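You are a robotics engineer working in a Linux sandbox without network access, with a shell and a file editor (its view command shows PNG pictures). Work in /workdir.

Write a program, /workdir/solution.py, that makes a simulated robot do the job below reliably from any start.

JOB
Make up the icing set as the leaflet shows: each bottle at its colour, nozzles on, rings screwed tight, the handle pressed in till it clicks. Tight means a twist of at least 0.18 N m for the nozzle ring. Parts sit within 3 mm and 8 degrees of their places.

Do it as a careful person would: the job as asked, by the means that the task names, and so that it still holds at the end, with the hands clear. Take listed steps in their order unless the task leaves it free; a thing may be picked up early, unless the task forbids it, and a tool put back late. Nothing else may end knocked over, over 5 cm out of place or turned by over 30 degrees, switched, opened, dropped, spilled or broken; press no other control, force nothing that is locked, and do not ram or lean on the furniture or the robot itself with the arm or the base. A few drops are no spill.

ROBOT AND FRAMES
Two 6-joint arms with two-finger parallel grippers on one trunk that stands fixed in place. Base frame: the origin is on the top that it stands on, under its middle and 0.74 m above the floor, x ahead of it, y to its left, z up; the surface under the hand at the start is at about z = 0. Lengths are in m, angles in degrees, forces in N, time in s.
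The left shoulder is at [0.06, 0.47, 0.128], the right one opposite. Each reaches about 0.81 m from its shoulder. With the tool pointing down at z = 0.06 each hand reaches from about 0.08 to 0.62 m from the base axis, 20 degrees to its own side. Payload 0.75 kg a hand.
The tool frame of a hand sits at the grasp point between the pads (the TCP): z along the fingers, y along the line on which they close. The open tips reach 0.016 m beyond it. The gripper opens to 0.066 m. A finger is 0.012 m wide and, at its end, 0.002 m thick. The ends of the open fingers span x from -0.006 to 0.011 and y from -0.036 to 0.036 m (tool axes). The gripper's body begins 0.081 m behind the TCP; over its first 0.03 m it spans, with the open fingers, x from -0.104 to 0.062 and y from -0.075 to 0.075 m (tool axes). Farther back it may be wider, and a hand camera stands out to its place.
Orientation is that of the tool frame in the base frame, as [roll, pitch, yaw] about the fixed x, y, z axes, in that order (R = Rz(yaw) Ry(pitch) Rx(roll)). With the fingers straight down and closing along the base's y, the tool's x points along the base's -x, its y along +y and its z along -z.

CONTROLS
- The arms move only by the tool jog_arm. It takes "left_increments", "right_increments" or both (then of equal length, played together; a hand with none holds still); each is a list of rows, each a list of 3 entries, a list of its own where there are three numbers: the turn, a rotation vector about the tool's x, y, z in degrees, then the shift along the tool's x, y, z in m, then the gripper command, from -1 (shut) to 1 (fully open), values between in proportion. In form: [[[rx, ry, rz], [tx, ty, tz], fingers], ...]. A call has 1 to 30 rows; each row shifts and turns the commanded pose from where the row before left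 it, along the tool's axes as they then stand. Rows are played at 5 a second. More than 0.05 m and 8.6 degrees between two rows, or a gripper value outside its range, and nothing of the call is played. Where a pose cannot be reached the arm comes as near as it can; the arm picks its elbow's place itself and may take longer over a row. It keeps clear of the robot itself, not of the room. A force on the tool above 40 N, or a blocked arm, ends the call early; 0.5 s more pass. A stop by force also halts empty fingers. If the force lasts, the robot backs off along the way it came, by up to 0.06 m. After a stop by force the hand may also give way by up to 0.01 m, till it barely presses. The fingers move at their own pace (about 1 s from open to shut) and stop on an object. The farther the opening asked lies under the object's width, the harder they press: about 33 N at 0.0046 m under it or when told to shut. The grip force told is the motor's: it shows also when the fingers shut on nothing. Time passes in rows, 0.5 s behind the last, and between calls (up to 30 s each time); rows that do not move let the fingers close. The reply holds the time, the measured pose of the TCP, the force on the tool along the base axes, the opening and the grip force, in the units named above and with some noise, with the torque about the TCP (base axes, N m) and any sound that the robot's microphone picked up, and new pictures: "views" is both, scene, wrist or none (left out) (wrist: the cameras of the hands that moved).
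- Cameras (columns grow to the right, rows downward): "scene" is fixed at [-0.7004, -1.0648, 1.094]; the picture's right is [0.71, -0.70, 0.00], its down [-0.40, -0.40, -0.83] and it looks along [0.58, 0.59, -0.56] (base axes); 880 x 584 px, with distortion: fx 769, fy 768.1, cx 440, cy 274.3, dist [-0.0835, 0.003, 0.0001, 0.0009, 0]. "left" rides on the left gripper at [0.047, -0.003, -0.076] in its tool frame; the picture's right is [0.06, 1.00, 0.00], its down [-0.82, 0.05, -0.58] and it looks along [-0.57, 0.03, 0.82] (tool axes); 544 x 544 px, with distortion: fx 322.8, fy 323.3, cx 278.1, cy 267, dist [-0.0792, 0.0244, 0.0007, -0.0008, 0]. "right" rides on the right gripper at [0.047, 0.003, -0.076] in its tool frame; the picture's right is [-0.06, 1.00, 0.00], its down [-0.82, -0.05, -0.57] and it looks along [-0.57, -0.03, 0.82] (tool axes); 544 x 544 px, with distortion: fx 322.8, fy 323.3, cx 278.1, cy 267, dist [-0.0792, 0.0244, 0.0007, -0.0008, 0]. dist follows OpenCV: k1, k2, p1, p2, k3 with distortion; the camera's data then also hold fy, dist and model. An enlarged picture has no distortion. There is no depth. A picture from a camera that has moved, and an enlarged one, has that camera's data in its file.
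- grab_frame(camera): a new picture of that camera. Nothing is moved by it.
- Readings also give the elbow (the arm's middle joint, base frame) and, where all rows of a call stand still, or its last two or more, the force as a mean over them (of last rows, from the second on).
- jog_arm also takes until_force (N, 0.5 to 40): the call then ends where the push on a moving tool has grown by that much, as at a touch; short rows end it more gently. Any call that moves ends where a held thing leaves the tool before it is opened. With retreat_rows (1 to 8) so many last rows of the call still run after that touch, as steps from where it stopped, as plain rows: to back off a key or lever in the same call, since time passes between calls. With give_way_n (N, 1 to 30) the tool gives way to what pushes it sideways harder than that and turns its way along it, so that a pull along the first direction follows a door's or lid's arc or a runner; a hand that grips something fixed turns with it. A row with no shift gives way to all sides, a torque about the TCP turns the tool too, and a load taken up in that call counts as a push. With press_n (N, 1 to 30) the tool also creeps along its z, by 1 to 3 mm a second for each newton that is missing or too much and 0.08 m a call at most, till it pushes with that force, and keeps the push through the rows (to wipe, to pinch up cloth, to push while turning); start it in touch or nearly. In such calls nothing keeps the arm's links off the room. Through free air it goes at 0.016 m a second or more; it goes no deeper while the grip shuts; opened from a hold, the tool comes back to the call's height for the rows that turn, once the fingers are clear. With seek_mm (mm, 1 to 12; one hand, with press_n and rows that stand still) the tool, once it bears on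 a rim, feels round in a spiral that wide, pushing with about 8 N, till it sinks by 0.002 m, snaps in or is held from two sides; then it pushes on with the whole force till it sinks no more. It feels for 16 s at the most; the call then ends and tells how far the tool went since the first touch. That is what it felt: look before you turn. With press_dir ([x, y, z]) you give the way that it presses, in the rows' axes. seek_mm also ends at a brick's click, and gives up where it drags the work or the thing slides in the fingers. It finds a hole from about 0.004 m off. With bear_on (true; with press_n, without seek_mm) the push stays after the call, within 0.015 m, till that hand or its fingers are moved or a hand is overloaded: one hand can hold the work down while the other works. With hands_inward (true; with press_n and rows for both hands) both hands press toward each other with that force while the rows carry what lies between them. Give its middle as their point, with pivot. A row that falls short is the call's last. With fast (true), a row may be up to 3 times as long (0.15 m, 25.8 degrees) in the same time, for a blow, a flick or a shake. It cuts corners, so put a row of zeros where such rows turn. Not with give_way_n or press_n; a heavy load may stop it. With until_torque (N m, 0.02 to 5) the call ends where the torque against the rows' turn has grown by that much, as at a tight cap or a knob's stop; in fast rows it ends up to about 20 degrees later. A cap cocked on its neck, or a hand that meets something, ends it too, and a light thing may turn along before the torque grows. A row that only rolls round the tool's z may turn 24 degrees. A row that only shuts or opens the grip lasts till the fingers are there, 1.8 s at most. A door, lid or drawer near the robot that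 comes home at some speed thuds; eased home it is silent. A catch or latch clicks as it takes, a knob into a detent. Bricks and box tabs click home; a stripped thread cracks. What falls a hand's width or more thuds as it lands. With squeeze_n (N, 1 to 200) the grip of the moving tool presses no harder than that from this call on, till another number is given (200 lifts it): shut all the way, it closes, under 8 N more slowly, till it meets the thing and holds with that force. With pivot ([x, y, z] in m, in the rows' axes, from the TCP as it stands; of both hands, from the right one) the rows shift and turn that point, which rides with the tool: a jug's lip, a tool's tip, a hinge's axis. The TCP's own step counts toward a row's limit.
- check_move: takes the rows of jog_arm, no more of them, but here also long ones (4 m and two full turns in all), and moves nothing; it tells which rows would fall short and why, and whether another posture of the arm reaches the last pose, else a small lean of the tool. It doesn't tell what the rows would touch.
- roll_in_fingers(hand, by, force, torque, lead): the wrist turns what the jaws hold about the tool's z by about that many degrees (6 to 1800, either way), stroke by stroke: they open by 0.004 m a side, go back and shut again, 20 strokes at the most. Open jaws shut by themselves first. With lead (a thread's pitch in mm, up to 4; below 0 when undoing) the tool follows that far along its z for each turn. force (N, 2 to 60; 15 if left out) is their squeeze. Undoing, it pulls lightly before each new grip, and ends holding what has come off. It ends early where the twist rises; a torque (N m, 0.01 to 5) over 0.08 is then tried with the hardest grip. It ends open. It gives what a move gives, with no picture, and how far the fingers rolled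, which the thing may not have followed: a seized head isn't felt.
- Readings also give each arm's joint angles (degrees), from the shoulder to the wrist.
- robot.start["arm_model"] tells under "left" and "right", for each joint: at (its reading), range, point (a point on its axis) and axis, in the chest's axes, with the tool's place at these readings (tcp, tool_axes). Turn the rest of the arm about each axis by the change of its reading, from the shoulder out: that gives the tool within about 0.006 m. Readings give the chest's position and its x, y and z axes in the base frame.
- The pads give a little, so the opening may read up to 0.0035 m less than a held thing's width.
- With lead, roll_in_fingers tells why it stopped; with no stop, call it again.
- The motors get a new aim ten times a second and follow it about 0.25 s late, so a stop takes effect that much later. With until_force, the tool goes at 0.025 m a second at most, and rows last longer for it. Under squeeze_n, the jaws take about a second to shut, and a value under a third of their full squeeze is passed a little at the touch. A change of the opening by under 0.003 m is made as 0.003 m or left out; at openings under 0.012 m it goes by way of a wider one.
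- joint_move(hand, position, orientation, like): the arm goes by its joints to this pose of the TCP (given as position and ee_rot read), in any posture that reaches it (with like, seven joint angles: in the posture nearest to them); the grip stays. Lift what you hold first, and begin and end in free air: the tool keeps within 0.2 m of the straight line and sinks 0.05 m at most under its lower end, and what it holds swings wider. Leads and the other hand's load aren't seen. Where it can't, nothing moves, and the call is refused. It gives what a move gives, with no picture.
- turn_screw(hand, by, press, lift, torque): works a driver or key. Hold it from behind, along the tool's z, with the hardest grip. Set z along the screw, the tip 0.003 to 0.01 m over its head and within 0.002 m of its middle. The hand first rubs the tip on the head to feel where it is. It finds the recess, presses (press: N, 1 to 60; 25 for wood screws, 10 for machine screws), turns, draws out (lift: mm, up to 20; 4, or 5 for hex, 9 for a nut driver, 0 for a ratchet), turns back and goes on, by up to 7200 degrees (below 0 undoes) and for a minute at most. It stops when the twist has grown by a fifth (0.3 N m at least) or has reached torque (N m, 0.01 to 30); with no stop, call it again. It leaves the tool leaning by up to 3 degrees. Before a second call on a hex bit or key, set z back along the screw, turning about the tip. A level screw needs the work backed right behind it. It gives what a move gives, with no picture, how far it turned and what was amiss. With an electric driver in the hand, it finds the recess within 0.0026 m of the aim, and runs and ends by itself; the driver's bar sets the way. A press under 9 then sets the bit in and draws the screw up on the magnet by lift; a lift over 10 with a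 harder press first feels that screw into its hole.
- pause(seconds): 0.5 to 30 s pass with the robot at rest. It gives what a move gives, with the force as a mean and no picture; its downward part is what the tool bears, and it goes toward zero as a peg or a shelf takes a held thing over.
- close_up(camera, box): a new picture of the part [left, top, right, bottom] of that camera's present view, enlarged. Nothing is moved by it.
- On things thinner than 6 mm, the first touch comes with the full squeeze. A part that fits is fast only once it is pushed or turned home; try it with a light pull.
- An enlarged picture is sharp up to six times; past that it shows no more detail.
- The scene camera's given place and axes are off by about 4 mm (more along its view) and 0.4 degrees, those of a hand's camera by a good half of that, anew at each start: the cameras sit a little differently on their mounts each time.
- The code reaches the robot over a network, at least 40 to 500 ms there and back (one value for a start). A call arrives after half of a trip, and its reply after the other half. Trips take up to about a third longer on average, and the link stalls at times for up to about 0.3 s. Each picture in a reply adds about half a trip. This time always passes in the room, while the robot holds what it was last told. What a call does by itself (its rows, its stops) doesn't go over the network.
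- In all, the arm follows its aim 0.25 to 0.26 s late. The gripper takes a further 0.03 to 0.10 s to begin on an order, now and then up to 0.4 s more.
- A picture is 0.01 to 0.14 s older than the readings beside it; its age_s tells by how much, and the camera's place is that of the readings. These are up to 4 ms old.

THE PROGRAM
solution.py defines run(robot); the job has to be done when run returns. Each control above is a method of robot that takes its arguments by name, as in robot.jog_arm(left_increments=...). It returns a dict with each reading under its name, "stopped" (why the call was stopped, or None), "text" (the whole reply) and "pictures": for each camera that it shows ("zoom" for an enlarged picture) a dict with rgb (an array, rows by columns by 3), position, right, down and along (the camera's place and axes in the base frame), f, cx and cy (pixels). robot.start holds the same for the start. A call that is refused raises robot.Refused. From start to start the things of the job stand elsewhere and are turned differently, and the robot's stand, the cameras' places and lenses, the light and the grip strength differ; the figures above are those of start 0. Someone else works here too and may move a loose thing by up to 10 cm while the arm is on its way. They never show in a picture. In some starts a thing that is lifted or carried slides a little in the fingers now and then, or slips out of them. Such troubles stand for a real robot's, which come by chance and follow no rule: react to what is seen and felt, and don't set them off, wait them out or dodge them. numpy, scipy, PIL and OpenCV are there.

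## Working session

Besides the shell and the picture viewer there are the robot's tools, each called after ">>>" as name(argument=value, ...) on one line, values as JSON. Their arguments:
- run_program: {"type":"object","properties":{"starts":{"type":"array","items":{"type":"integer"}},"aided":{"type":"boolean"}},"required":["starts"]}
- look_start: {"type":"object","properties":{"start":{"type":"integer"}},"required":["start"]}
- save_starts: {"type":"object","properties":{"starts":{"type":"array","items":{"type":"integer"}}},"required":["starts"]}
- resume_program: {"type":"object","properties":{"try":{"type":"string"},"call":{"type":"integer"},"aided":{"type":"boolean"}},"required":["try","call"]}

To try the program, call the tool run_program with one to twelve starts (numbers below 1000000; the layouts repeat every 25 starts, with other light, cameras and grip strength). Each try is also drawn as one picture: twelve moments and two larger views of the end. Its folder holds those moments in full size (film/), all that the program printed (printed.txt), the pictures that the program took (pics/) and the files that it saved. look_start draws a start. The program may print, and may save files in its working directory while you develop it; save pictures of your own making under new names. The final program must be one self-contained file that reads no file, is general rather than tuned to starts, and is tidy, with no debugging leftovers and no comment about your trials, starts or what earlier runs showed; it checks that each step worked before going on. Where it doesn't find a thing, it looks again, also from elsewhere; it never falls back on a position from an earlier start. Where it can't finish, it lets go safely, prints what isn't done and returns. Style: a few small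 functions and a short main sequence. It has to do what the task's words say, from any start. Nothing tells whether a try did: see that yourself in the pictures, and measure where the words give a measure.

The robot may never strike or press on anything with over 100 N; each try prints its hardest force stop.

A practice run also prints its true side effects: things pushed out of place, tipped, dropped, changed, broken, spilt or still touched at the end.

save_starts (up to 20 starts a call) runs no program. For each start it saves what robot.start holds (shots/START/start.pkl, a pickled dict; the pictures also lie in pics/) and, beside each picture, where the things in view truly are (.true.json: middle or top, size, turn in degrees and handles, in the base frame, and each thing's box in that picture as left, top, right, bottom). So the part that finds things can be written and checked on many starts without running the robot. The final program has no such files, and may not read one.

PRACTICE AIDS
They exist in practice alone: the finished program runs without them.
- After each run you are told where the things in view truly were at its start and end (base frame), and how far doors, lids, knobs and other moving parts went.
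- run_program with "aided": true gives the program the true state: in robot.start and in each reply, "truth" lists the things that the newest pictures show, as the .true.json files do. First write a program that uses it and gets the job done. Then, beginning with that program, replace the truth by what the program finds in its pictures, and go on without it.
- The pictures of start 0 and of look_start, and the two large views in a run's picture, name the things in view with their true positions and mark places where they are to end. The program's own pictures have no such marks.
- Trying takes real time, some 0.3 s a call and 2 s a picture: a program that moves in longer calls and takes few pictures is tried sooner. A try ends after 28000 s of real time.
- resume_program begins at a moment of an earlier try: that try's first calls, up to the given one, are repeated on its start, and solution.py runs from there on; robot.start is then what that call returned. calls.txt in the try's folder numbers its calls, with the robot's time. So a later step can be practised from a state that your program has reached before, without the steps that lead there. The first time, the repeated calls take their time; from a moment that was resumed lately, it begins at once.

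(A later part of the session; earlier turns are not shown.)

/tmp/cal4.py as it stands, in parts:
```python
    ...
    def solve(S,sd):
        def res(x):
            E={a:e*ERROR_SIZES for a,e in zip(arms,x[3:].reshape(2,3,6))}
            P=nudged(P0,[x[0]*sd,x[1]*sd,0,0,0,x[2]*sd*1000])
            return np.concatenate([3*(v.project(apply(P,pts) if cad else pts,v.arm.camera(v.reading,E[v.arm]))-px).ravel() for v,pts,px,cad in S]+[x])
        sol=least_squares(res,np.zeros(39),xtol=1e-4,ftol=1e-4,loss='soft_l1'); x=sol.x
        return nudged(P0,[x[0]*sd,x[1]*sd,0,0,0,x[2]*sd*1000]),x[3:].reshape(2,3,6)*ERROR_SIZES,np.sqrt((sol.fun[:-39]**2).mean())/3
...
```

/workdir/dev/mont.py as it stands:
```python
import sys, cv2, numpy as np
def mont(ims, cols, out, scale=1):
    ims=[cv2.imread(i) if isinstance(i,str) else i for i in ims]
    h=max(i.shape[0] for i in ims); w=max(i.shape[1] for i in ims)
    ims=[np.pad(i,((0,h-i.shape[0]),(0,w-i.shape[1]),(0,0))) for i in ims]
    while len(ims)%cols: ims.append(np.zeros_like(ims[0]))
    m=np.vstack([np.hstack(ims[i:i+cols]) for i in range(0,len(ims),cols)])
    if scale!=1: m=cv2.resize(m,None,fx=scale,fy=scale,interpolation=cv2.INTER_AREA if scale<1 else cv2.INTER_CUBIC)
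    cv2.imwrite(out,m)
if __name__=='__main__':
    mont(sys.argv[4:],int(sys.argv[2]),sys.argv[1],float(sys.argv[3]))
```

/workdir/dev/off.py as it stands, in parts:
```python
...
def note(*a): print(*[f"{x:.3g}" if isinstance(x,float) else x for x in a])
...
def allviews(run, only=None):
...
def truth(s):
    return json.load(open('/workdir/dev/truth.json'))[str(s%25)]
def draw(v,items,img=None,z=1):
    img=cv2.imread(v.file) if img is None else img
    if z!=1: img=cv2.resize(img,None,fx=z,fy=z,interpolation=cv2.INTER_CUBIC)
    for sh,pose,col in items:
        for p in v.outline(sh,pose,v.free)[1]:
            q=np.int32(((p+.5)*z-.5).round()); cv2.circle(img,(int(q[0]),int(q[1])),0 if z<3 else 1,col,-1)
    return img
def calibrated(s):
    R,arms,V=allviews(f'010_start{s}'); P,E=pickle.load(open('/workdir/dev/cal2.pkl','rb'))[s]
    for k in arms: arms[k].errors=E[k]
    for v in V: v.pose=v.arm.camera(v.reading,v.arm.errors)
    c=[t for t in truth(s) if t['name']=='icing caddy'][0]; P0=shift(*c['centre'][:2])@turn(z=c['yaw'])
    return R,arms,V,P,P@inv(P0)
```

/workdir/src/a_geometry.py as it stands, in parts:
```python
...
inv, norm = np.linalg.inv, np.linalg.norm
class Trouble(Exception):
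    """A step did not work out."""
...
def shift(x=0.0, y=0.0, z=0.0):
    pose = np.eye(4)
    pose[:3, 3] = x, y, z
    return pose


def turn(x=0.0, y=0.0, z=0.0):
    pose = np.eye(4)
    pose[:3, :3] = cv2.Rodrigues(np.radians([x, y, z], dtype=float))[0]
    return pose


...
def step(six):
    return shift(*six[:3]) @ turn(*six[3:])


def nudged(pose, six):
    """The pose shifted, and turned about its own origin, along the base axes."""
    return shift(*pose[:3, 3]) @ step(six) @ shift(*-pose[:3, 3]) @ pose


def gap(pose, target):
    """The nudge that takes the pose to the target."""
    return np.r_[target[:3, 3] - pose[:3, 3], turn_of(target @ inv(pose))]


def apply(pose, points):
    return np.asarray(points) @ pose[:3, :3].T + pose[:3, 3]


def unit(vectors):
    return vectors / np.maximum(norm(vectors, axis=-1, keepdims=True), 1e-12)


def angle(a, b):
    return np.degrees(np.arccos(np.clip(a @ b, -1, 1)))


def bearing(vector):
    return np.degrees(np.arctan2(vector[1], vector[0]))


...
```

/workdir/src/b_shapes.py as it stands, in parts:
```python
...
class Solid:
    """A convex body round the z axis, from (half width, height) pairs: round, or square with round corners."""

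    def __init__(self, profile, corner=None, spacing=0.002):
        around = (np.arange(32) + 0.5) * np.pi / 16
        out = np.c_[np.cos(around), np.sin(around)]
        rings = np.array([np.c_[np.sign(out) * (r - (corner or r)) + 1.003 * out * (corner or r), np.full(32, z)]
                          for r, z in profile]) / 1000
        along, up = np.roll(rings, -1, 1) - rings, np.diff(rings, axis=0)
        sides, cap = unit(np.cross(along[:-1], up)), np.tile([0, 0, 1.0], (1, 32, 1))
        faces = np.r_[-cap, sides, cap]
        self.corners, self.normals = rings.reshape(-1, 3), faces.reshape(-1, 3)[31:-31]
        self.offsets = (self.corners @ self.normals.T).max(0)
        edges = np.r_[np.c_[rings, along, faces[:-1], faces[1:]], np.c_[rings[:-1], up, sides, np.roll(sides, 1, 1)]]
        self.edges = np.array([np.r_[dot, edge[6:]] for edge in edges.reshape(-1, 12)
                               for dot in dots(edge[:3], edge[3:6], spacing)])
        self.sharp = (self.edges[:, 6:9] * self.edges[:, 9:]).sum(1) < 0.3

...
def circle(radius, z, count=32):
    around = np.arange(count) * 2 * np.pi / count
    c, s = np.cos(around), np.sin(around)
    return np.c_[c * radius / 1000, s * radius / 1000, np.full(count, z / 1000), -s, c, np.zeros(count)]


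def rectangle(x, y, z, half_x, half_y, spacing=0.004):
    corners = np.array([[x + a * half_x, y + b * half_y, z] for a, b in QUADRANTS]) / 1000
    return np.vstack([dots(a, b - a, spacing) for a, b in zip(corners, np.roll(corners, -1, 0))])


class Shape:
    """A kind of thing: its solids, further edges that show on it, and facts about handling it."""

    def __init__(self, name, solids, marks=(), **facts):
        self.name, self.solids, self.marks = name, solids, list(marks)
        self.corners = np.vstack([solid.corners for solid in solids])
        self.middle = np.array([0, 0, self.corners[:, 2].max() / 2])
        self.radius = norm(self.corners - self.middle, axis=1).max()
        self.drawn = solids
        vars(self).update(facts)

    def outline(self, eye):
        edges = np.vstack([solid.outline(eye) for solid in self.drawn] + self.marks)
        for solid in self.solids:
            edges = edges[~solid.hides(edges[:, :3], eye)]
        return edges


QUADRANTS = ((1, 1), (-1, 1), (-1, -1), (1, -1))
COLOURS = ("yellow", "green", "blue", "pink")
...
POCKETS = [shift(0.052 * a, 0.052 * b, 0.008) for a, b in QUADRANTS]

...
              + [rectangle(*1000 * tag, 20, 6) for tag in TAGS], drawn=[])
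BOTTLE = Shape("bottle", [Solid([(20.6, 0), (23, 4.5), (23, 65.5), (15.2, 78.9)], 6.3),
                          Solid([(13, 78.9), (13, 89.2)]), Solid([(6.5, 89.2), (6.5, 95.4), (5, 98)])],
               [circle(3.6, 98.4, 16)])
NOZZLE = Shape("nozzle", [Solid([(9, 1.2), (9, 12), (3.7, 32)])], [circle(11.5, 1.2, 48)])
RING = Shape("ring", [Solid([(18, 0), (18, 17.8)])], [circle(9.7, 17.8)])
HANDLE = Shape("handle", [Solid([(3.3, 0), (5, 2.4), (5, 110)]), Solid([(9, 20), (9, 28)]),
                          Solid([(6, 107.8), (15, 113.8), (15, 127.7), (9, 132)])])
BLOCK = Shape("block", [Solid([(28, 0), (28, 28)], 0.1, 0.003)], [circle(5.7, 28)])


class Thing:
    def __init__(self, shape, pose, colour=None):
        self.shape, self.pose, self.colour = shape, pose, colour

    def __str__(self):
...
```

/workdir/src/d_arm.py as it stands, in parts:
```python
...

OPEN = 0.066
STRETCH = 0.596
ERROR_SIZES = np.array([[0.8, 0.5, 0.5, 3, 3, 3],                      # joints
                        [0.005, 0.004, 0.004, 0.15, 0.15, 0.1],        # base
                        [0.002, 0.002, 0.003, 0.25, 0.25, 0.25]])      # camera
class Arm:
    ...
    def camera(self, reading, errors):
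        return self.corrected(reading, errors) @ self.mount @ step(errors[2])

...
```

View /tmp/m.png

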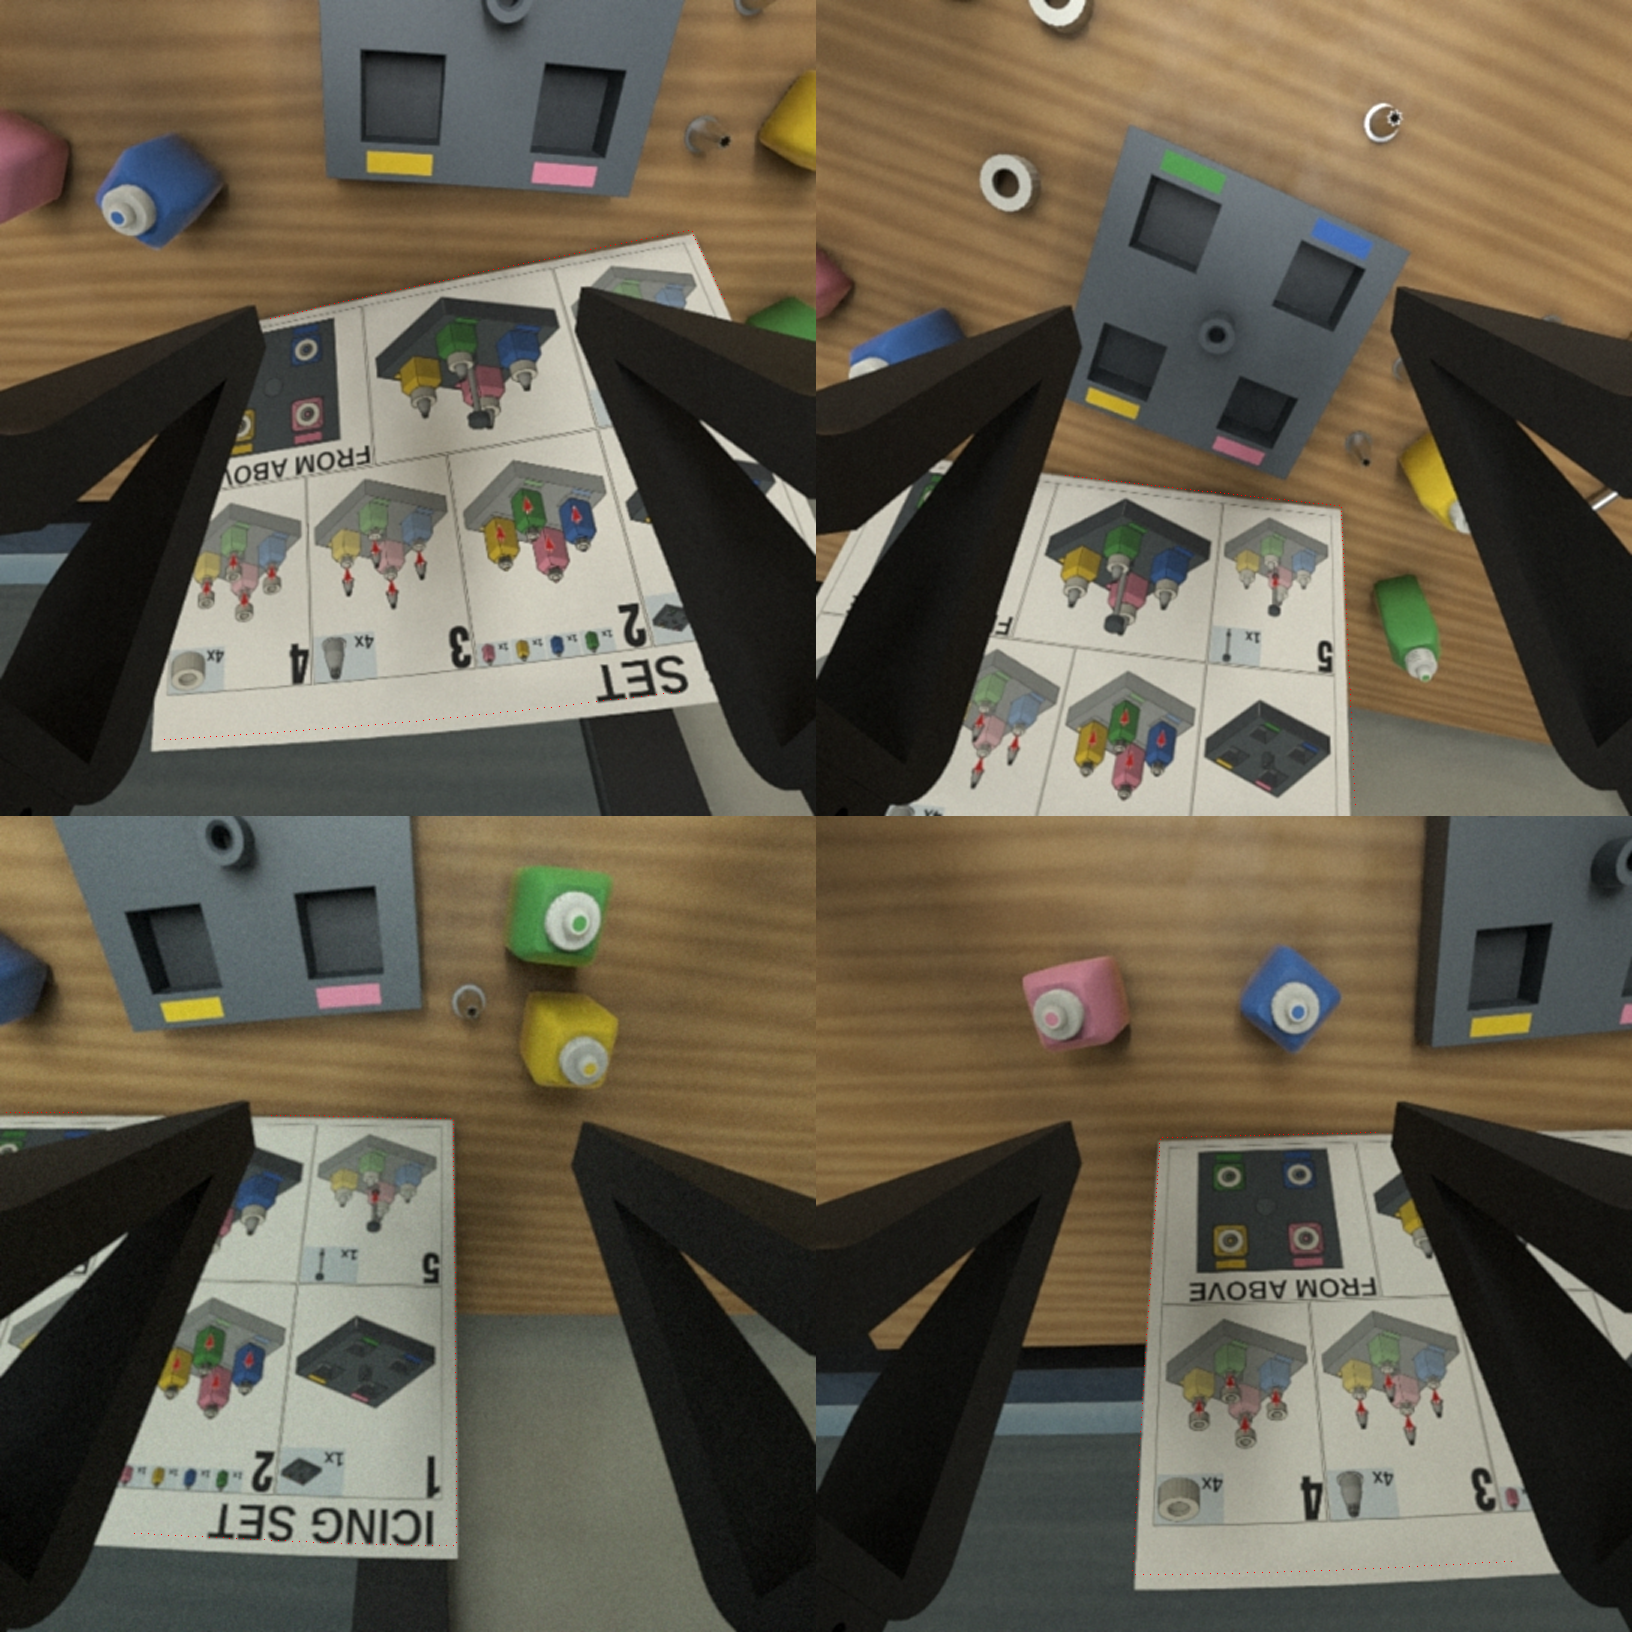

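```bash
cd /workdir && python3 - <<'EOF'
s=open('src/b_shapes.py').read()
s=s.replace('''    def __init__(self, profile, corner=None, spacing=0.002):
        around = (np.arange(32) + 0.5) * np.pi / 16
        out = np.c_[np.cos(around), np.sin(around)]
        rings = np.array([np.c_[np.sign(out) * (r - (corner or r)) + 1.003 * out * (corner or r), np.full(32, z)]
                          for r, z in profile]) / 1000
''','''    def __init__(self, profile, corner=None, spacing=0.002, half_length=None):
        around = (np.arange(32) + 0.5) * np.pi / 16
        out = np.c_[np.cos(around), np.sin(around)]
        rings = np.array([np.c_[np.sign(out) * [r, half_length or r] + (1.003 * out - np.sign(out)) * (corner or r),
                                np.full(32, z)] for r, z in profile]) / 1000
''')
a=s.index('class Shape:')
s=s[:a]+'''class Shape:
    """A kind of thing: its solids, further edges that show on it, and facts about finding and handling it."""

    def __init__(self, name, solids, marks=(), **facts):
        self.name, self.solids, self.drawn, self.marks = name, solids, solids, list(marks)
        self.corners = np.vstack([solid.corners for solid in solids])
        self.middle = np.array([0, 0, self.corners[:, 2].max() / 2])
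        self.radius = norm(self.corners - self.middle, axis=1).max()
        vars(self).update(facts)


QUADRANTS = ((1, 1), (-1, 1), (-1, -1), (1, -1))
COLOURS = ("yellow", "green", "blue", "pink")
TAGS = np.array([[0.052 * a, 0.087 * b, 0.0403] for a, b in QUADRANTS])
POCKETS = [shift(0.052 * a, 0.052 * b, 0.008) for a, b in QUADRANTS]
ANY_WAY, SQUARELY = range(0, 360, 6), range(0, 90, 6)

# A thing shows its cue at the height "spot" on its axis. Each rest is a way to lie: (tilt, spot's level, turns).
CADDY = Shape("caddy", [Solid([(98, 0), (98, 40)], 0.1, 0.1), Solid([(12, 40), (12, 62)])],
              [rectangle(0, 0, 40, 98, 98, 0.007)] + [rectangle(52 * a, 52 * b, 40, 24, 24) for a, b in QUADRANTS]
              + [rectangle(*1000 * tag, 20, 6) for tag in TAGS], drawn=[])
BOTTLE = Shape("bottle", [Solid([(20.6, 0), (23, 4.5), (23, 65.5), (15.2, 78.9)], 6.3),
                          Solid([(13, 78.9), (13, 89.2)]), Solid([(6.5, 89.2), (6.5, 95.4), (5, 98)])],
               [circle(3.6, 98.4, 16)], spot=0.038, rests=[(0, 0.038, SQUARELY), (90, 0.023, ANY_WAY)])
NOZZLE = Shape("nozzle", [Solid([(9, 1.2), (9, 12), (3.7, 32)])], [circle(11.5, 1.2, 48)],
               cue="dark", spot=0.032, rests=[(0, 0.032, [0])])
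RING = Shape("ring", [Solid([(18, 0), (18, 17.8)])], [circle(9.7, 17.8)],
             cue="plain", spot=0.009, rests=[(0, 0.009, [0]), (90, 0.018, ANY_WAY)])
HANDLE = Shape("handle", [Solid([(3.3, 0), (5, 2.4), (5, 110)]), Solid([(9, 20), (9, 28)]),
                          Solid([(6, 107.8), (15, 113.8), (15, 127.7), (9, 132)])],
               cue="plain", spot=0.121, rests=[(0, 0.129, [0]), (86.3, 0.0154, ANY_WAY)])
BLOCK = Shape("block", [Solid([(28, 0), (28, 28)], 0.1, 0.003)], [circle(5.7, 28)],
              cue="dark", spot=0.028, rests=[(0, 0.028, SQUARELY)])
LEAFLET = Shape("leaflet", [Solid([(141, 0), (0.2, 265)], 0.1, 0.01, half_length=210)])
TRUNK = Shape("trunk", [Solid([(52, 0), (52, 95)]), Solid([(25, 95), (25, 500)], spacing=0.5)])


class Thing:
    def __init__(self, shape, pose=None, colour=None):
        self.shape, self.pose, self.colour = shape, pose, colour

    def __str__(self):
        return f"{self.colour} bottle" if self.shape is BOTTLE else self.shape.name

    @property
    def middle(self):
        return apply(self.pose, self.shape.middle)

    def hides(self, points, eye):
        hidden = norm(np.cross(unit(points - eye), self.middle - eye), axis=1) < self.shape.radius
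        if hidden.any():
            local = apply(inv(self.pose), np.r_[[eye], points[hidden]])
            hidden[hidden] = np.any([solid.hides(local[1:], local[0]) for solid in self.shape.solids], 0)
        return hidden

    def distance(self, points):
        """How near the points come to the thing; above 0.03 it is only a lower limit."""
        rough = norm(points - self.middle, axis=1) - self.shape.radius
        local = apply(inv(self.pose), points[rough < 0.03])
        return min(solid.distance(local).min(initial=0.03) for solid in self.shape.solids)


'''
open('src/b_shapes.py','w').write(s)
EOF
cat > src/c_view.py <<'EOF'
# ---------------------------------------------------------------- pictures

PALETTE = {"wood": (0.23, 0.4), "plain": (-0.03, 0.03), "yellow": (0.18, 1.25), "green": (-0.48, 0.68),
           "blue": (-0.38, -0.38), "pink": (0.45, -0.06)}


def sample(image, pixels):
    grid = np.clip(pixels, -9, 9999).astype(np.float32).reshape(len(pixels), -1, 2) if pixels.size else None
    values = np.zeros(0) if grid is None else cv2.remap(image, grid, None, cv2.INTER_LINEAR, borderMode=cv2.BORDER_REPLICATE)
    return values.reshape(pixels.shape[:-1] + image.shape[2:])


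def blur(image, width):
    return cv2.GaussianBlur(np.float32(image), (0, 0), width)


def camera_pose(picture):
    axes = Rotation.from_matrix(np.transpose([picture["right"], picture["down"], picture["along"]]))
    return shift(*picture["position"]) @ turn(*axes.as_rotvec(degrees=True))


class View:
    """A picture, its camera's pose, and which of its pixels the fingers leave free."""

    def __init__(self, picture, pose):
        self.pose = pose
        self.focal = np.array([picture["f"], picture.get("fy", picture["f"])])
        self.centre = np.array([picture["cx"], picture["cy"]])
        self.dist = np.array(picture.get("dist", np.zeros(5)), float)
        self.log = blur(np.log(picture["rgb"] + 20.0), 0.7)
        self.free = np.pad(np.ones(np.array(self.log.shape[:2]) - 6, np.uint8), 3)
        tone = np.log(blur(picture["rgb"], 1) + 8)
        nearest = np.argmin([norm(np.diff(tone) + hue, axis=-1) for hue in np.float32(list(PALETTE.values()))], 0)
        self.cues = {name: np.uint8(nearest == index) for index, name in enumerate(PALETTE)}
        self.cues["dark"] = np.clip(blur(tone.mean(2), 4) - tone.mean(2) - 0.1, 0, 0.3) * 6

    def project(self, points, pose=None):
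        local = apply(inv(self.pose if pose is None else pose), points)
        x, y = np.moveaxis(local[..., :2] / np.maximum(local[..., 2:], 0.003), -1, 0)
        k1, k2, p1, p2, k3 = self.dist
        r2 = np.minimum(x * x + y * y, 2)
        scale = 1 + r2 * (k1 + r2 * (k2 + r2 * k3)) + 2 * np.clip(p1 * y + p2 * x, -0.01, 0.01)
        return np.stack([x * scale + p2 * r2, y * scale + p1 * r2], -1) * self.focal + self.centre

    def rays(self, pixels):
        flat = cv2.undistortPoints(((pixels - self.centre) / self.focal).reshape(-1, 1, 2), np.eye(3), self.dist)[:, 0]
        return unit(np.c_[flat, np.ones(len(flat))]) @ self.pose[:3, :3].T

    def blot(self, mask, points, rim=0):
        """Clear the mask where the convex body with these corners shows."""
        points = points[apply(inv(self.pose), points)[:, 2] > 0.003]
        if len(points) > 2:
            hull = cv2.convexHull(np.int32(np.clip(self.project(points), -9999, 9999).round()))
            cv2.fillConvexPoly(mask, hull, 0)
            cv2.polylines(mask, [hull], True, 0, 2 * rim + 1)

    def without(self, things):
        mask = self.free.copy()
        for thing in things:
            for solid in thing.shape.solids:
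                self.blot(mask, apply(thing.pose, solid.corners), 2)
        return mask

    def outline(self, shape, pose, others=()):
        """The shape's visible edge points, their pixels and the edges' normals in the picture."""
        edges = np.vstack([solid.outline((inv(pose) @ self.pose)[:3, 3]) for solid in shape.drawn] + shape.marks)
        edges = edges[sample(self.free, self.project(apply(pose, edges[:, :3]))) > 0]
        for thing in [Thing(shape, pose), *others]:
            edges = edges[~thing.hides(apply(pose, edges[:, :3]), self.pose[:3, 3])]
        pixels = self.project(apply(pose, edges[:, :3]))
        along = unit(self.project(apply(pose, edges[:, :3] + 1e-4 * edges[:, 3:])) - pixels)
        return edges[:, :3], pixels, np.c_[along[:, 1], -along[:, 0]]

    def nearest_edges(self, pixels, normals, reach):
        """How far along each normal the best edge lies, and how strong it is."""
        steps = np.arange(-reach - 1, reach + 1.1, 0.5)
        probes = pixels[:, None] + normals[:, None] * steps[:, None]
        profile = sample(self.log, probes)
        slope = norm(profile[:, 2:] - profile[:, :-2], axis=-1) * sample(self.free, probes)[:, 1:-1]
        before, here, after, steps = slope[:, :-2], slope[:, 1:-1], slope[:, 2:], steps[2:-2]
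        peaks = here * (here > before) * (here >= after)
        best = np.arange(len(pixels)), ((np.minimum(peaks, 0.1) + 0.1 * peaks) * np.exp(-0.5 * (steps / reach) ** 2)).argmax(1)
        between = (after - before)[best] / np.maximum((2 * here - before - after)[best], 1e-6)
        return steps[best[1]] + 0.25 * np.clip(between, -1, 1), peaks[best]

    def search(self, shape, poses, reach, others=()):
        """Slide each pose's outline over the picture; gives the pose that fits best, slid to where it does."""
        slopes = [cv2.Sobel(blur(self.log, 1.3), -1, a, 1 - a) * self.free[..., None] / 8 for a in (1, 0)]
        slides, best, best_score = np.mgrid[-reach:reach + 1:2, -reach:reach + 1:2].reshape(2, -1).T, poses[0], 0
        for pose in poses:
            points, pixels, normals = self.outline(shape, pose, others)
            few = slice(None, None, len(points) // 100 + 1)
            across = sum(sample(slopes[i], pixels[None, few] + slides[:, None]) * normals[few, i:i + 1] for i in (0, 1))
            scores = np.minimum(norm(across, axis=-1), 0.06).sum(1) / (len(points[few]) + 10)
            if scores.max() > best_score:
                was, now = self.rays(pixels.mean(0) + np.array([[0, 0], slides[scores.argmax()]]))
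                swing = nudged(self.pose, np.r_[0, 0, 0, np.degrees(np.cross(was, now))]) @ inv(self.pose)
                best, best_score = swing @ pose, scores.max()
        return best


def fit(views, shape, pose, slack, others=(), frame=None, reach=8):
    """Fit the shape's outline to the pictures; slack is how far it may shift and turn in the frame.

    Gives its pose, and the share of the outline that then lies on edges."""
    frame = shift(*apply(pose, shape.middle)) if frame is None else frame
    local, change = inv(frame) @ pose, np.zeros(6)
    for span in (reach, reach, (reach + 2) // 2, 3, 2, 2):
        poses, rows = [frame @ step((change + bit) * slack) @ local for bit in np.eye(7, 6) * 1e-3], []
        for view in views:
            points, pixels, normals = view.outline(shape, poses[6], others)
            rates = [((view.project(apply(moved, points)) - pixels) * normals).sum(1) * 1e3 for moved in poses[:6]]
            rows.append(np.transpose([*view.nearest_edges(pixels, normals, span), *rates]))
        rows, more = np.vstack(rows), np.zeros(6)
        offsets, strength, rates = rows[:, 0], rows[:, 1], rows[:, 2:]
        for width in np.geomspace(span, span / 4, 6):
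            weighted = rates.T * np.clip(strength / 0.06 - 0.3, 0, 1) / (1 + ((offsets - rates @ more) / width) ** 2) ** 2
            more = np.linalg.solve(weighted @ rates + np.eye(6), weighted @ offsets - change)
        change += more
    on_edge = (abs(offsets - rates @ more) < 1) & (strength > 0.025)
    return frame @ step(change * slack) @ local, on_edge.sum() / max(len(on_edge), 40)


EOF
cat > src/e_finding.py <<'EOF'
# ---------------------------------------------------------------- finding things

TABLE = np.mgrid[-0.05:0.7:0.0025, -0.65:0.65:0.0025]
ANYHOW = np.array([0.02, 0.02, 0.02, 4, 4, 4])
RESTING = np.array([0.01, 0.01, 0.0007, 0.3, 0.3, 5])


def tag_guesses(view):
    """Poses of the caddy that would explain two small patches of colour in the picture."""
    patches = []
    for colour in COLOURS:
        _, _, sizes, middles = cv2.connectedComponentsWithStats(view.cues[colour] * view.free)
        for area, ray in zip(sizes[1:, 4], view.rays(middles)[1:]):
            distance = (TAGS[0, 2] - view.pose[2, 3]) / ray[2]
            size = area * distance ** 2 * (ray @ view.pose[:3, 2]) ** 3 / -ray[2] / view.focal.prod()
            if 0 < distance < 0.6 and 3e-4 < size < 7e-4:
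                patches.append(view.pose[:3, 3] + distance * ray)
    return [shift(*one) @ turn(z=bearing(other - one) - bearing(tag - TAGS[0])) @ shift(*-TAGS[0])
            for one in patches for other in patches for tag in TAGS[1:]
            if abs(norm(other - one) / norm(tag - TAGS[0]) - 1) < 0.12]


def find_caddy(views, others=()):
    """The caddy's pose in the latest picture that shows it well."""
    for view in reversed(views):
        for guess in tag_guesses(view):
            pose, quality = fit([view], CADDY, guess, ANYHOW, others)
            if quality > 0.85 and len(view.outline(CADDY, pose, others)[0]) > 150:
                return shift(*pose[:2, 3]) @ turn(z=bearing(pose[:, 0]))
    raise Trouble("the caddy is not to be seen")


def calibrate(arms, views, guess):
    """Work out the arms' errors, and the caddy's pose, from how the caddy shows in the pictures."""
    sightings = []
    for view in views:
        pose = view.search(CADDY, [guess @ turn(z=by) for by in range(-9, 10, 3)], 56)
        pose, quality = fit([view], CADDY, pose, ANYHOW)
        points, pixels, _ = view.outline(CADDY, pose)
        if quality > 0.8 and len(points) > 150:
            sightings.append((view, points[::len(points) // 12], pixels[::len(points) // 12]))

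    def unpack(values):
        return (nudged(guess, [values[0] / 10, values[1] / 10, 0, 0, 0, 30 * values[2]]),
                dict(zip(arms, values[3:].reshape(2, 3, 6) * ERROR_SIZES)))

    def misses(values):
        caddy, errors = unpack(values)
        return np.concatenate([3 * (view.project(apply(caddy, points), view.arm.camera(view.reading, errors[view.arm]))
                                    - pixels).ravel() for view, points, pixels in sightings] + [values])

    answer = least_squares(misses, np.zeros(39), xtol=1e-4, ftol=1e-4)
    note("calibration", len(sightings), answer.fun.std())
    if answer.fun.std() > 1.5 or any(sum(view.arm is arm for view, _, _ in sightings) < 5 for arm in arms):
        raise Trouble("the pictures of the caddy do not agree")
    caddy, errors = unpack(answer.x)
    for arm in arms:
        arm.errors = errors[arm]
    return caddy


def evidence(views, cue, level, known):
    """A map of the table: how well the pictures agree that the cue shows at that level."""
    points, votes, weights = np.dstack([*TABLE, np.full(TABLE.shape[1:], level)]), 0, 0.05
    for view in views:
        pixels = view.project(points)
        weight = sample(view.without(known), pixels) * unit(view.pose[:3, 3] - points)[..., 2] ** 6
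        votes, weights = votes + weight * sample(view.cues[cue], pixels), weights + weight
    return np.float32(votes / weights)


def clearest(views, shape, pose, known):
    """The views that show most of the shape, and from above."""
    return sorted(views, key=lambda view: len(view.outline(shape, pose, known)[0])
                  * unit(apply(pose, shape.middle) - view.pose[:3, 3])[2] ** 3)[:3]


def find_leaflet(views, known):
    """The leaflet's foot is a pale edge with bare table before it and at both its ends."""
    pale = evidence(views, "plain", 0.003, known) - evidence(views, "wood", 0.003, known)
    foot = np.zeros((185, 185), np.float32)
    foot[85:100] = -1
    foot[92:100, 8:-8] = 1
    turns = range(-40, 41, 2)
    scores = np.array([cv2.filter2D(pale, -1, cv2.warpAffine(foot, cv2.getRotationMatrix2D((92, 92), by, 1), foot.shape))
                       for by in turns])
    index, row, column = np.unravel_index(scores.argmax(), scores.shape)
    guess = shift(*TABLE[:, row, column]) @ turn(z=turns[index]) @ shift(LEAFLET.corners[:, 0].max())
    return fit(views, LEAFLET, guess, RESTING, known)


def candidates(views, shape, cue, known):
    """Poses in which the pictures show such a thing, the likeliest first."""
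    found = []
    for tilt, level, turns in shape.rests:
        votes = blur(evidence(views, cue, level, known), 0.8 if cue == "dark" else 4)
        peaks = np.argwhere((votes == cv2.dilate(votes, np.ones((13, 13)))) & (votes > 0.2))
        for row, column in sorted(peaks, key=lambda peak: -votes[tuple(peak)])[:12]:
            poses = [shift(*TABLE[:, row, column], level) @ turn(z=by) @ turn(y=tilt) @ shift(z=-shape.spot) for by in turns]
            best = clearest(views, shape, poses[0], known)
            pose, quality = fit(best, shape, best[0].search(shape, poses, 2, known), RESTING, known, reach=5)
            found.append((quality, votes[row, column], pose))
    return sorted(found, key=lambda entry: -entry[0])


EOF
python3 - <<'EOF'
s=open('/workdir/src/d_arm.py').read()
s=s.replace('OPEN = 0.066\n','OPEN = 0.066\nFINGER = np.array([[8, -1.5, 17.5], [-7.5, -1.5, 17.5], [-17, -1.5, -60], [8, 5, 17.5], [20, 45, -40], [20, 45, -60]]) / 1000\n')
open('/workdir/src/d_arm.py','w').write(s)
s=open('/workdir/dev/off.py').read()
s=s.replace("v.outline(sh,pose,v.free)","v.outline(sh,pose,others)").replace("def draw(v,items,img=None,z=1):","def draw(v,items,img=None,z=1,others=()):")
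open('/workdir/dev/off.py','w').write(s)
EOF
cat > /tmp/c9.py <<'EOF'
exec(open('/workdir/dev/off.py').read())
for s in map(int,sys.argv[1:]):
    R,arms,V=allviews(f'010_start{s}'); arms=list(arms.values()); t0=time.time()
    T=truth(s); c=[t for t in T if t['name']=='icing caddy'][0]; P0=shift(*c['centre'][:2])@turn(z=c['yaw'])
    g=find_caddy(V[:6]); P=calibrate(arms,V,g)
    if abs(gap(P0,P)[5])>90: P0=P0@turn(z=180)
    G=P@inv(P0); print(s,gap(g,P)*[1000,1000,1000,1,1,1],f'{time.time()-t0:.1f}s')
    for v in V: v.pose=v.arm.camera(v.reading,v.arm.errors)
    known=[Thing(CADDY,P),Thing(TRUNK,np.eye(4))]
    p,q=find_leaflet(V,known); t=[t for t in T if 'leaflet' in t['name']][0]
    print(' leaflet',f'{q:.2f}',(apply(p,[-.0445,0,.133])-apply(G,t['centre']))*1000,f'{time.time()-t0:.1f}s'); known.append(Thing(LEAFLET,p))
    for sh,cue,n,name in [(BOTTLE,c,1,c) for c in COLOURS]+[(RING,'plain',4,'ring'),(HANDLE,'plain',1,'caddy handle'),(BLOCK,'dark',1,'block'),(NOZZLE,'dark',4,'star')]:
        C=candidates(V,sh,cue,known); out=[]
        for q,e,p in C[:n+3]:
            d=min([norm(apply(p,sh.middle)-apply(G,t['centre'])) for t in T if name in t['name']]+[9])*1000
            out.append(f'{q:.2f}/{e:.2f}/'+(f'{d:.1f}' if d<8 else 'X(%.2f,%.2f,%.0f)'%(*p[:2,3],angle(p[:3,2],np.r_[0,0,1]))))
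        print(' ',name,*out,f'{time.time()-t0:.0f}s'); known+=[Thing(sh,p) for q,e,p in C[:n]]
EOF
python3 /tmp/c9.py 1 3
```

```text
calibration 16 0.473
1 [29.9  3.3  0.   0.   0.   1.5] 3.2s
 leaflet 0.83 [ 2.5 -0.9  2.6] 4.0s
  yellow 0.32/0.80/X(0.41,0.12,0) 0.27/0.83/X(0.37,0.11,90) 5s
  green 0.70/0.91/2.6 0.37/0.92/X(0.54,0.15,90) 5s
  blue 0.48/0.87/6.5 0.43/0.90/X(0.41,-0.35,90) 6s
  pink 0.45/0.74/X(0.38,-0.39,90) 0.28/0.73/X(0.40,-0.43,0) 7s
  ring 0.91/0.66/1.2 0.86/0.82/1.9 0.81/0.70/2.3 0.41/0.69/X(0.46,0.26,90) 0.40/0.94/X(0.10,0.39,90) 0.39/0.68/X(0.46,0.25,0) 0.39/0.65/X(0.19,-0.26,90) 9s
  caddy handle 0.55/0.47/X(0.48,0.25,86) 0.42/0.94/X(0.17,-0.49,86) 0.42/0.21/X(0.11,-0.72,86) 0.39/0.94/X(0.11,0.38,0) 11s
  block 0.83/1.59/3.3 0.45/1.37/X(-0.02,0.46,0) 0.37/0.58/X(-0.04,-0.40,0) 0.35/1.22/X(0.30,-0.27,0) 12s
  star 0.64/0.60/1.6 0.58/0.78/1.1 0.54/0.68/1.9 0.50/0.79/1.3 0.45/1.41/X(-0.02,0.46,0) 0.40/1.43/X(-0.02,-0.46,0) 0.39/0.64/X(0.01,-0.47,0) 13s
calibration 16 0.346
3 [-17.    8.    0.    0.    0.   -1.7] 2.8s
 leaflet 0.73 [ 3.2 -2.3  3.2] 3.6s
  yellow 0.35/0.84/7.4 0.31/0.88/X(0.23,0.18,90) 4s
  green 0.41/0.79/4.8 0.32/0.83/X(0.29,0.39,90) 5s
  blue 0.41/0.66/X(0.35,-0.15,0) 0.34/0.67/X(0.32,-0.18,90) 6s
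  pink 0.42/0.87/4.4 0.34/0.92/X(0.38,-0.27,90) 7s
  ring 0.48/0.87/X(0.69,-0.31,90) 0.42/0.85/X(0.67,-0.21,90) 0.40/0.95/X(0.14,-0.45,90) 0.36/0.80/X(0.67,-0.61,0) 0.35/0.80/X(0.66,-0.59,90) 0.35/0.83/X(0.67,-0.43,90) 0.34/0.94/X(0.08,0.38,90) 9s
  caddy handle 0.46/0.84/X(0.67,-0.49,87) 0.44/0.84/X(0.69,-0.30,86) 0.44/0.82/X(0.66,-0.27,86) 0.41/0.94/X(0.14,0.49,86) 12s
  block 0.46/1.11/X(0.64,-0.16,0) 0.45/1.09/X(0.64,-0.33,0) 0.43/1.08/X(0.64,-0.13,0) 0.43/1.18/X(0.64,-0.19,0) 13s
  star 0.48/1.20/X(0.12,-0.31,0) 0.47/1.05/X(0.64,-0.10,0) 0.44/1.32/X(-0.03,0.46,0) 0.41/1.04/X(0.04,-0.21,0) 0.41/0.96/X(0.64,-0.30,0) 0.40/1.15/X(0.64,-0.32,0) 0.39/1.45/X(-0.03,-0.46,0) 14s
```

```bash
cd /workdir && python3 - <<'EOF'
s=open('src/e_finding.py').read()
a=s.index('def candidates')
s=s[:a]+'''def spots(votes, size):
    """The places on the map that stand out from all that is round them, and by how much."""
    votes, far = blur(votes, size), round(3 * size)
    votes -= cv2.dilate(votes, cv2.circle(np.zeros((2 * far + 1,) * 2, np.uint8), (far, far), far, 1))
    peaks = (votes == cv2.dilate(votes, np.ones((13, 13)))) & (votes > 0.08)
    return sorted(zip(votes[peaks], *TABLE[:, peaks]), reverse=True)[:10]


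def candidates(views, shape, cue, known):
    """Poses in which the pictures show such a thing, the likeliest first."""
    found = []
    for tilt, level, turns in shape.rests:
        for votes, x, y in spots(evidence(views, cue, level, known), {"dark": 1.2, "plain": 4}.get(cue, 8)):
            poses = [shift(x, y, level) @ turn(z=by) @ turn(y=tilt) @ shift(z=-shape.spot) for by in turns]
            best = clearest(views, shape, poses[0], known)
            pose = best[0].search(shape, poses, 16 if shape is BOTTLE else 4, known)
            pose, quality = fit(best, shape, pose, RESTING, known, reach=4)
            found.append((quality, votes, pose))
    return sorted(found, key=lambda entry: -entry[0] - entry[1])


'''
open('src/e_finding.py','w').write(s)
s=open('src/c_view.py').read()
s=s.replace('''                swing = nudged(self.pose, np.r_[0, 0, 0, np.degrees(np.cross(was, now))]) @ inv(self.pose)
                best, best_score = swing @ pose, scores.max()
''','''                drop = apply(pose, points)[:, 2].mean() - self.pose[2, 3]
                best, best_score = shift(*drop * (now / now[2] - was / was[2])) @ pose, scores.max()
''')
open('src/c_view.py','w').write(s)
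EOF
(python3 /tmp/c9.py 1 3 0 > /tmp/o1 & python3 /tmp/c9.py 11 17 21 > /tmp/o2; wait; cat /tmp/o1 /tmp/o2)
```

```text
calibration 16 0.491
1 [30.   3.3  0.   0.   0.   1.4] 4.9s
 leaflet 0.82 [ 2.4 -0.8  2.7] 5.8s
  yellow 0.81/0.47/1.5 0.35/0.49/X(0.42,0.14,90) 7s
  green 0.70/0.50/2.7 0.39/0.48/X(0.55,0.16,90) 7s
  blue 0.82/0.48/2.0 0.47/0.47/X(0.42,-0.27,90) 8s
  pink 0.85/0.43/2.1 0.43/0.45/X(0.38,-0.39,90) 9s
  ring 0.85/0.62/1.8 0.91/0.50/1.3 0.91/0.45/0.7 0.81/0.52/2.2 0.38/0.63/X(0.18,-0.33,90) 0.37/0.55/X(0.10,-0.21,90) 0.41/0.46/X(0.30,-0.28,90) 11s
  caddy handle 0.50/0.33/3.4 0.27/0.31/X(0.31,-0.65,0) 0.34/0.22/X(0.25,0.07,86) 0.30/0.24/X(0.29,0.27,86) 13s
  block 0.84/0.92/3.2 0.45/0.25/X(-0.02,0.46,0) 0.33/0.36/X(0.42,0.05,0) 0.45/0.20/X(0.10,0.49,0) 14s
  star 0.62/0.40/1.3 0.51/0.39/1.5 0.55/0.33/2.0 0.45/0.32/X(-0.02,0.46,0) 0.41/0.32/X(-0.02,-0.45,0) 0.35/0.24/X(0.11,0.49,0) 0.35/0.18/X(0.10,-0.40,0) 15s
calibration 16 0.339
3 [-17.    8.    0.    0.    0.   -1.7] 4.2s
 leaflet 0.74 [ 3.3 -2.3  3.1] 5.2s
  yellow 0.80/0.47/1.5 0.26/0.50/X(0.23,0.25,90) 6s
  green 0.74/0.46/1.8 0.31/0.45/X(0.32,0.39,90) 7s
  blue 0.86/0.41/1.9 0.37/0.39/X(0.31,-0.15,90) 8s
  pink 0.84/0.53/2.1 0.34/0.54/X(0.32,-0.23,90) 9s
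  ring 0.85/0.58/1.3 0.80/0.53/1.9 0.87/0.42/0.7 0.89/0.40/1.4 0.53/0.52/X(0.13,-0.29,90) 0.34/0.57/X(0.04,-0.22,90) 0.41/0.44/X(0.17,-0.18,90) 11s
  caddy handle 0.78/0.55/2.4 0.42/0.32/X(-0.04,-0.01,0) 0.36/0.33/X(0.15,0.20,86) 0.38/0.28/X(0.32,0.44,86) 13s
  block 0.28/0.38/X(0.06,0.29,0) 0.30/0.31/X(-0.02,-0.46,0) 0.40/0.20/X(0.09,0.49,0) 0.39/0.16/X(0.09,-0.41,0) 14s
  star 0.62/0.22/2.5 0.42/0.26/X(-0.03,0.45,0) 0.33/0.33/X(-0.03,-0.45,0) 0.45/0.19/X(0.16,0.15,0) 0.41/0.22/X(0.10,0.50,0) 0.32/0.27/X(0.63,-0.58,0) 0.36/0.20/X(-0.05,0.50,0) 14s
calibration 15 0.388
0 [10.8 11.5  0.   0.   0.   3. ] 3.7s
 leaflet 0.92 [ 4.3 -0.7  2.8] 4.6s
  yellow 0.88/0.44/1.3 0.39/0.47/X(0.35,0.18,90) 6s
  green 0.85/0.47/1.6 0.44/0.47/X(0.37,0.27,90) 7s
  blue 0.80/0.43/2.7 0.43/0.37/X(0.44,-0.32,90) 7s
  pink 0.84/0.49/2.3 0.40/0.51/X(0.42,-0.32,90) 8s
  ring 0.92/0.39/1.0 0.89/0.42/0.9 0.83/0.42/1.0 0.83/0.41/1.5 0.39/0.45/X(0.16,-0.13,90) 0.50/0.34/X(0.07,0.26,0) 0.39/0.44/X(0.23,-0.29,90) 10s
  caddy handle 0.76/0.35/1.3 0.45/0.14/X(0.04,0.26,86) 0.40/0.16/X(0.09,0.26,0) 0.45/0.08/X(0.04,-0.03,86) 11s
  block 0.91/0.90/1.2 0.40/0.33/X(-0.02,0.46,0) 0.42/0.31/X(-0.05,-0.50,0) 0.33/0.39/X(0.32,0.13,0) 12s
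  star 0.82/0.49/1.5 0.79/0.44/1.3 0.71/0.41/1.7 0.50/0.30/X(0.10,0.49,0) 0.47/0.31/X(-0.03,0.46,0) 0.51/0.22/X(0.13,0.50,0) 0.44/0.28/X(-0.03,-0.45,0) 13s
calibration 15 0.44
11 [ -1.6 -14.9   0.    0.    0.   -3.3] 5.0s
 leaflet 0.88 [2.6 0.2 3.3] 5.9s
  yellow 0.79/0.52/2.0 0.50/0.53/X(0.50,0.26,90) 7s
  green 0.76/0.50/2.0 0.52/0.51/X(0.37,0.24,90) 8s
  blue 0.81/0.46/1.4 0.39/0.45/X(0.41,-0.19,90) 9s
  pink 0.87/0.47/1.7 0.42/0.50/X(0.37,-0.30,90) 9s
  ring 0.88/0.53/0.7 0.86/0.53/0.7 0.78/0.51/0.9 0.82/0.42/0.4 0.48/0.55/X(0.29,0.43,0) 0.46/0.56/X(0.29,0.44,90) 0.41/0.51/X(0.14,-0.14,90) 11s
  caddy handle 0.81/0.59/0.5 0.47/0.56/X(0.29,0.56,86) 0.53/0.18/X(0.46,0.07,86) 0.44/0.21/X(0.19,0.27,86) 13s
  block 0.50/0.42/X(-0.05,-0.50,0) 0.52/0.23/X(-0.02,0.46,0) 0.53/0.20/X(0.01,-0.56,0) 0.55/0.18/X(0.70,0.20,0) 14s
  star 0.67/0.38/0.4 0.70/0.26/1.5 0.62/0.25/1.3 0.54/0.23/X(0.44,-0.25,0) 0.56/0.21/X(-0.02,-0.44,0) 0.53/0.20/X(0.01,-0.56,0) 0.50/0.21/X(-0.04,-0.44,0) 15s
calibration 15 0.5
17 [-29.5 -22.7   0.    0.    0.   -2.8] 4.7s
 leaflet 0.82 [2.3 0.3 3.2] 5.7s
  yellow 0.77/0.51/2.7 0.34/0.53/X(0.38,0.34,90) 7s
  green 0.75/0.41/2.4 0.31/0.41/X(0.40,0.37,90) 7s
  blue 0.76/0.51/1.3 0.35/0.50/X(0.33,0.03,90) 8s
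  pink 0.81/0.50/1.7 0.40/0.50/X(0.33,-0.15,90) 9s
  ring 0.79/0.54/0.7 0.70/0.51/1.7 0.74/0.47/1.2 0.64/0.49/1.4 0.39/0.52/X(0.26,-0.12,90) 0.38/0.50/X(0.16,-0.22,90) 0.33/0.52/X(0.16,-0.13,90) 11s
  caddy handle 0.70/0.29/2.6 0.50/0.21/X(0.31,0.13,86) 0.43/0.20/X(0.41,0.32,86) 0.33/0.23/X(0.13,0.38,86) 13s
  block 0.90/0.82/1.9 0.60/0.21/X(0.70,0.24,0) 0.38/0.34/X(-0.03,-0.46,0) 0.31/0.35/X(0.68,-0.54,0) 14s
  star 0.63/0.35/1.4 0.62/0.24/0.8 0.52/0.21/X(0.70,0.25,0) 0.54/0.19/1.6 0.42/0.26/X(-0.03,-0.45,0) 0.42/0.24/X(-0.02,0.46,0) 0.49/0.16/2.7 15s
calibration 16 0.407
21 [16.8 17.1  0.   0.   0.   1.3] 4.6s
 leaflet 0.95 [ 3.1 -1.1  2.9] 5.5s
  yellow 0.83/0.55/1.3 0.46/0.56/X(0.33,0.23,90) 6s
  green 0.77/0.50/1.9 0.49/0.48/X(0.42,0.21,90) 7s
  blue 0.88/0.41/1.9 0.34/0.39/X(0.43,-0.18,90) 8s
  pink 0.85/0.51/2.5 0.40/0.53/X(0.40,-0.25,90) 9s
  ring 0.93/0.41/2.2 0.89/0.43/X(0.19,-0.14,0) 0.89/0.41/X(0.17,-0.25,0) 0.84/0.37/0.8 0.53/0.47/X(0.29,0.29,90) 0.46/0.45/X(0.29,0.30,0) 0.37/0.42/X(0.31,-0.27,90) 11s
  caddy handle 0.86/0.47/0.4 0.46/0.27/X(0.07,0.47,0) 0.42/0.14/X(0.40,0.24,86) 0.38/0.17/X(0.00,0.66,86) 13s
  block 0.92/0.93/0.6 0.47/0.26/X(-0.03,0.46,0) 0.48/0.24/X(0.09,0.41,0) 0.38/0.32/X(0.31,0.32,0) 14s
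  star 0.75/0.37/0.7 0.71/0.29/0.7 0.69/0.26/1.2 0.60/0.26/0.8 0.53/0.33/X(-0.03,0.45,0) 0.52/0.22/X(0.10,0.41,0) 0.46/0.24/X(-0.02,-0.45,0) 15s
```

```bash
cd /workdir && cat > /tmp/c10.py <<'EOF'
exec(open('/workdir/dev/off.py').read())
ims=[];maps=[]
for s in (3,1,11,17):
    R,arms,V,P,G=calibrated(s)
    for t in truth(s):
        if 'star' in t['name']:
            Q=G@shift(*t['centre'][:2])
            for v in clearest(V,NOZZLE,Q,[Thing(CADDY,P)]):
                c=v.project(apply(Q,NOZZLE.middle)); im=cv2.getRectSubPix(cv2.imread(v.file),(52,52),tuple(map(float,c))); ims.append(cv2.resize(im,None,fx=3,fy=3,interpolation=cv2.INTER_CUBIC))
    if s in (3,1): maps+=[cv2.cvtColor(np.uint8(np.clip(evidence(V,c,z,[])*255,0,255)),cv2.COLOR_GRAY2BGR) for c,z in (('dark',.032),('plain',.001))]
mont(ims,12,'/tmp/a.png'); mont(maps,2,'/tmp/b.png',1.7); cv2.imwrite('/tmp/m.png',np.vstack([cv2.imread('/tmp/a.png'),np.pad(cv2.imread('/tmp/b.png'),((0,0),(0,104),(0,0)))]))
EOF
python3 /tmp/c10.py
```

```text
(no output)
```

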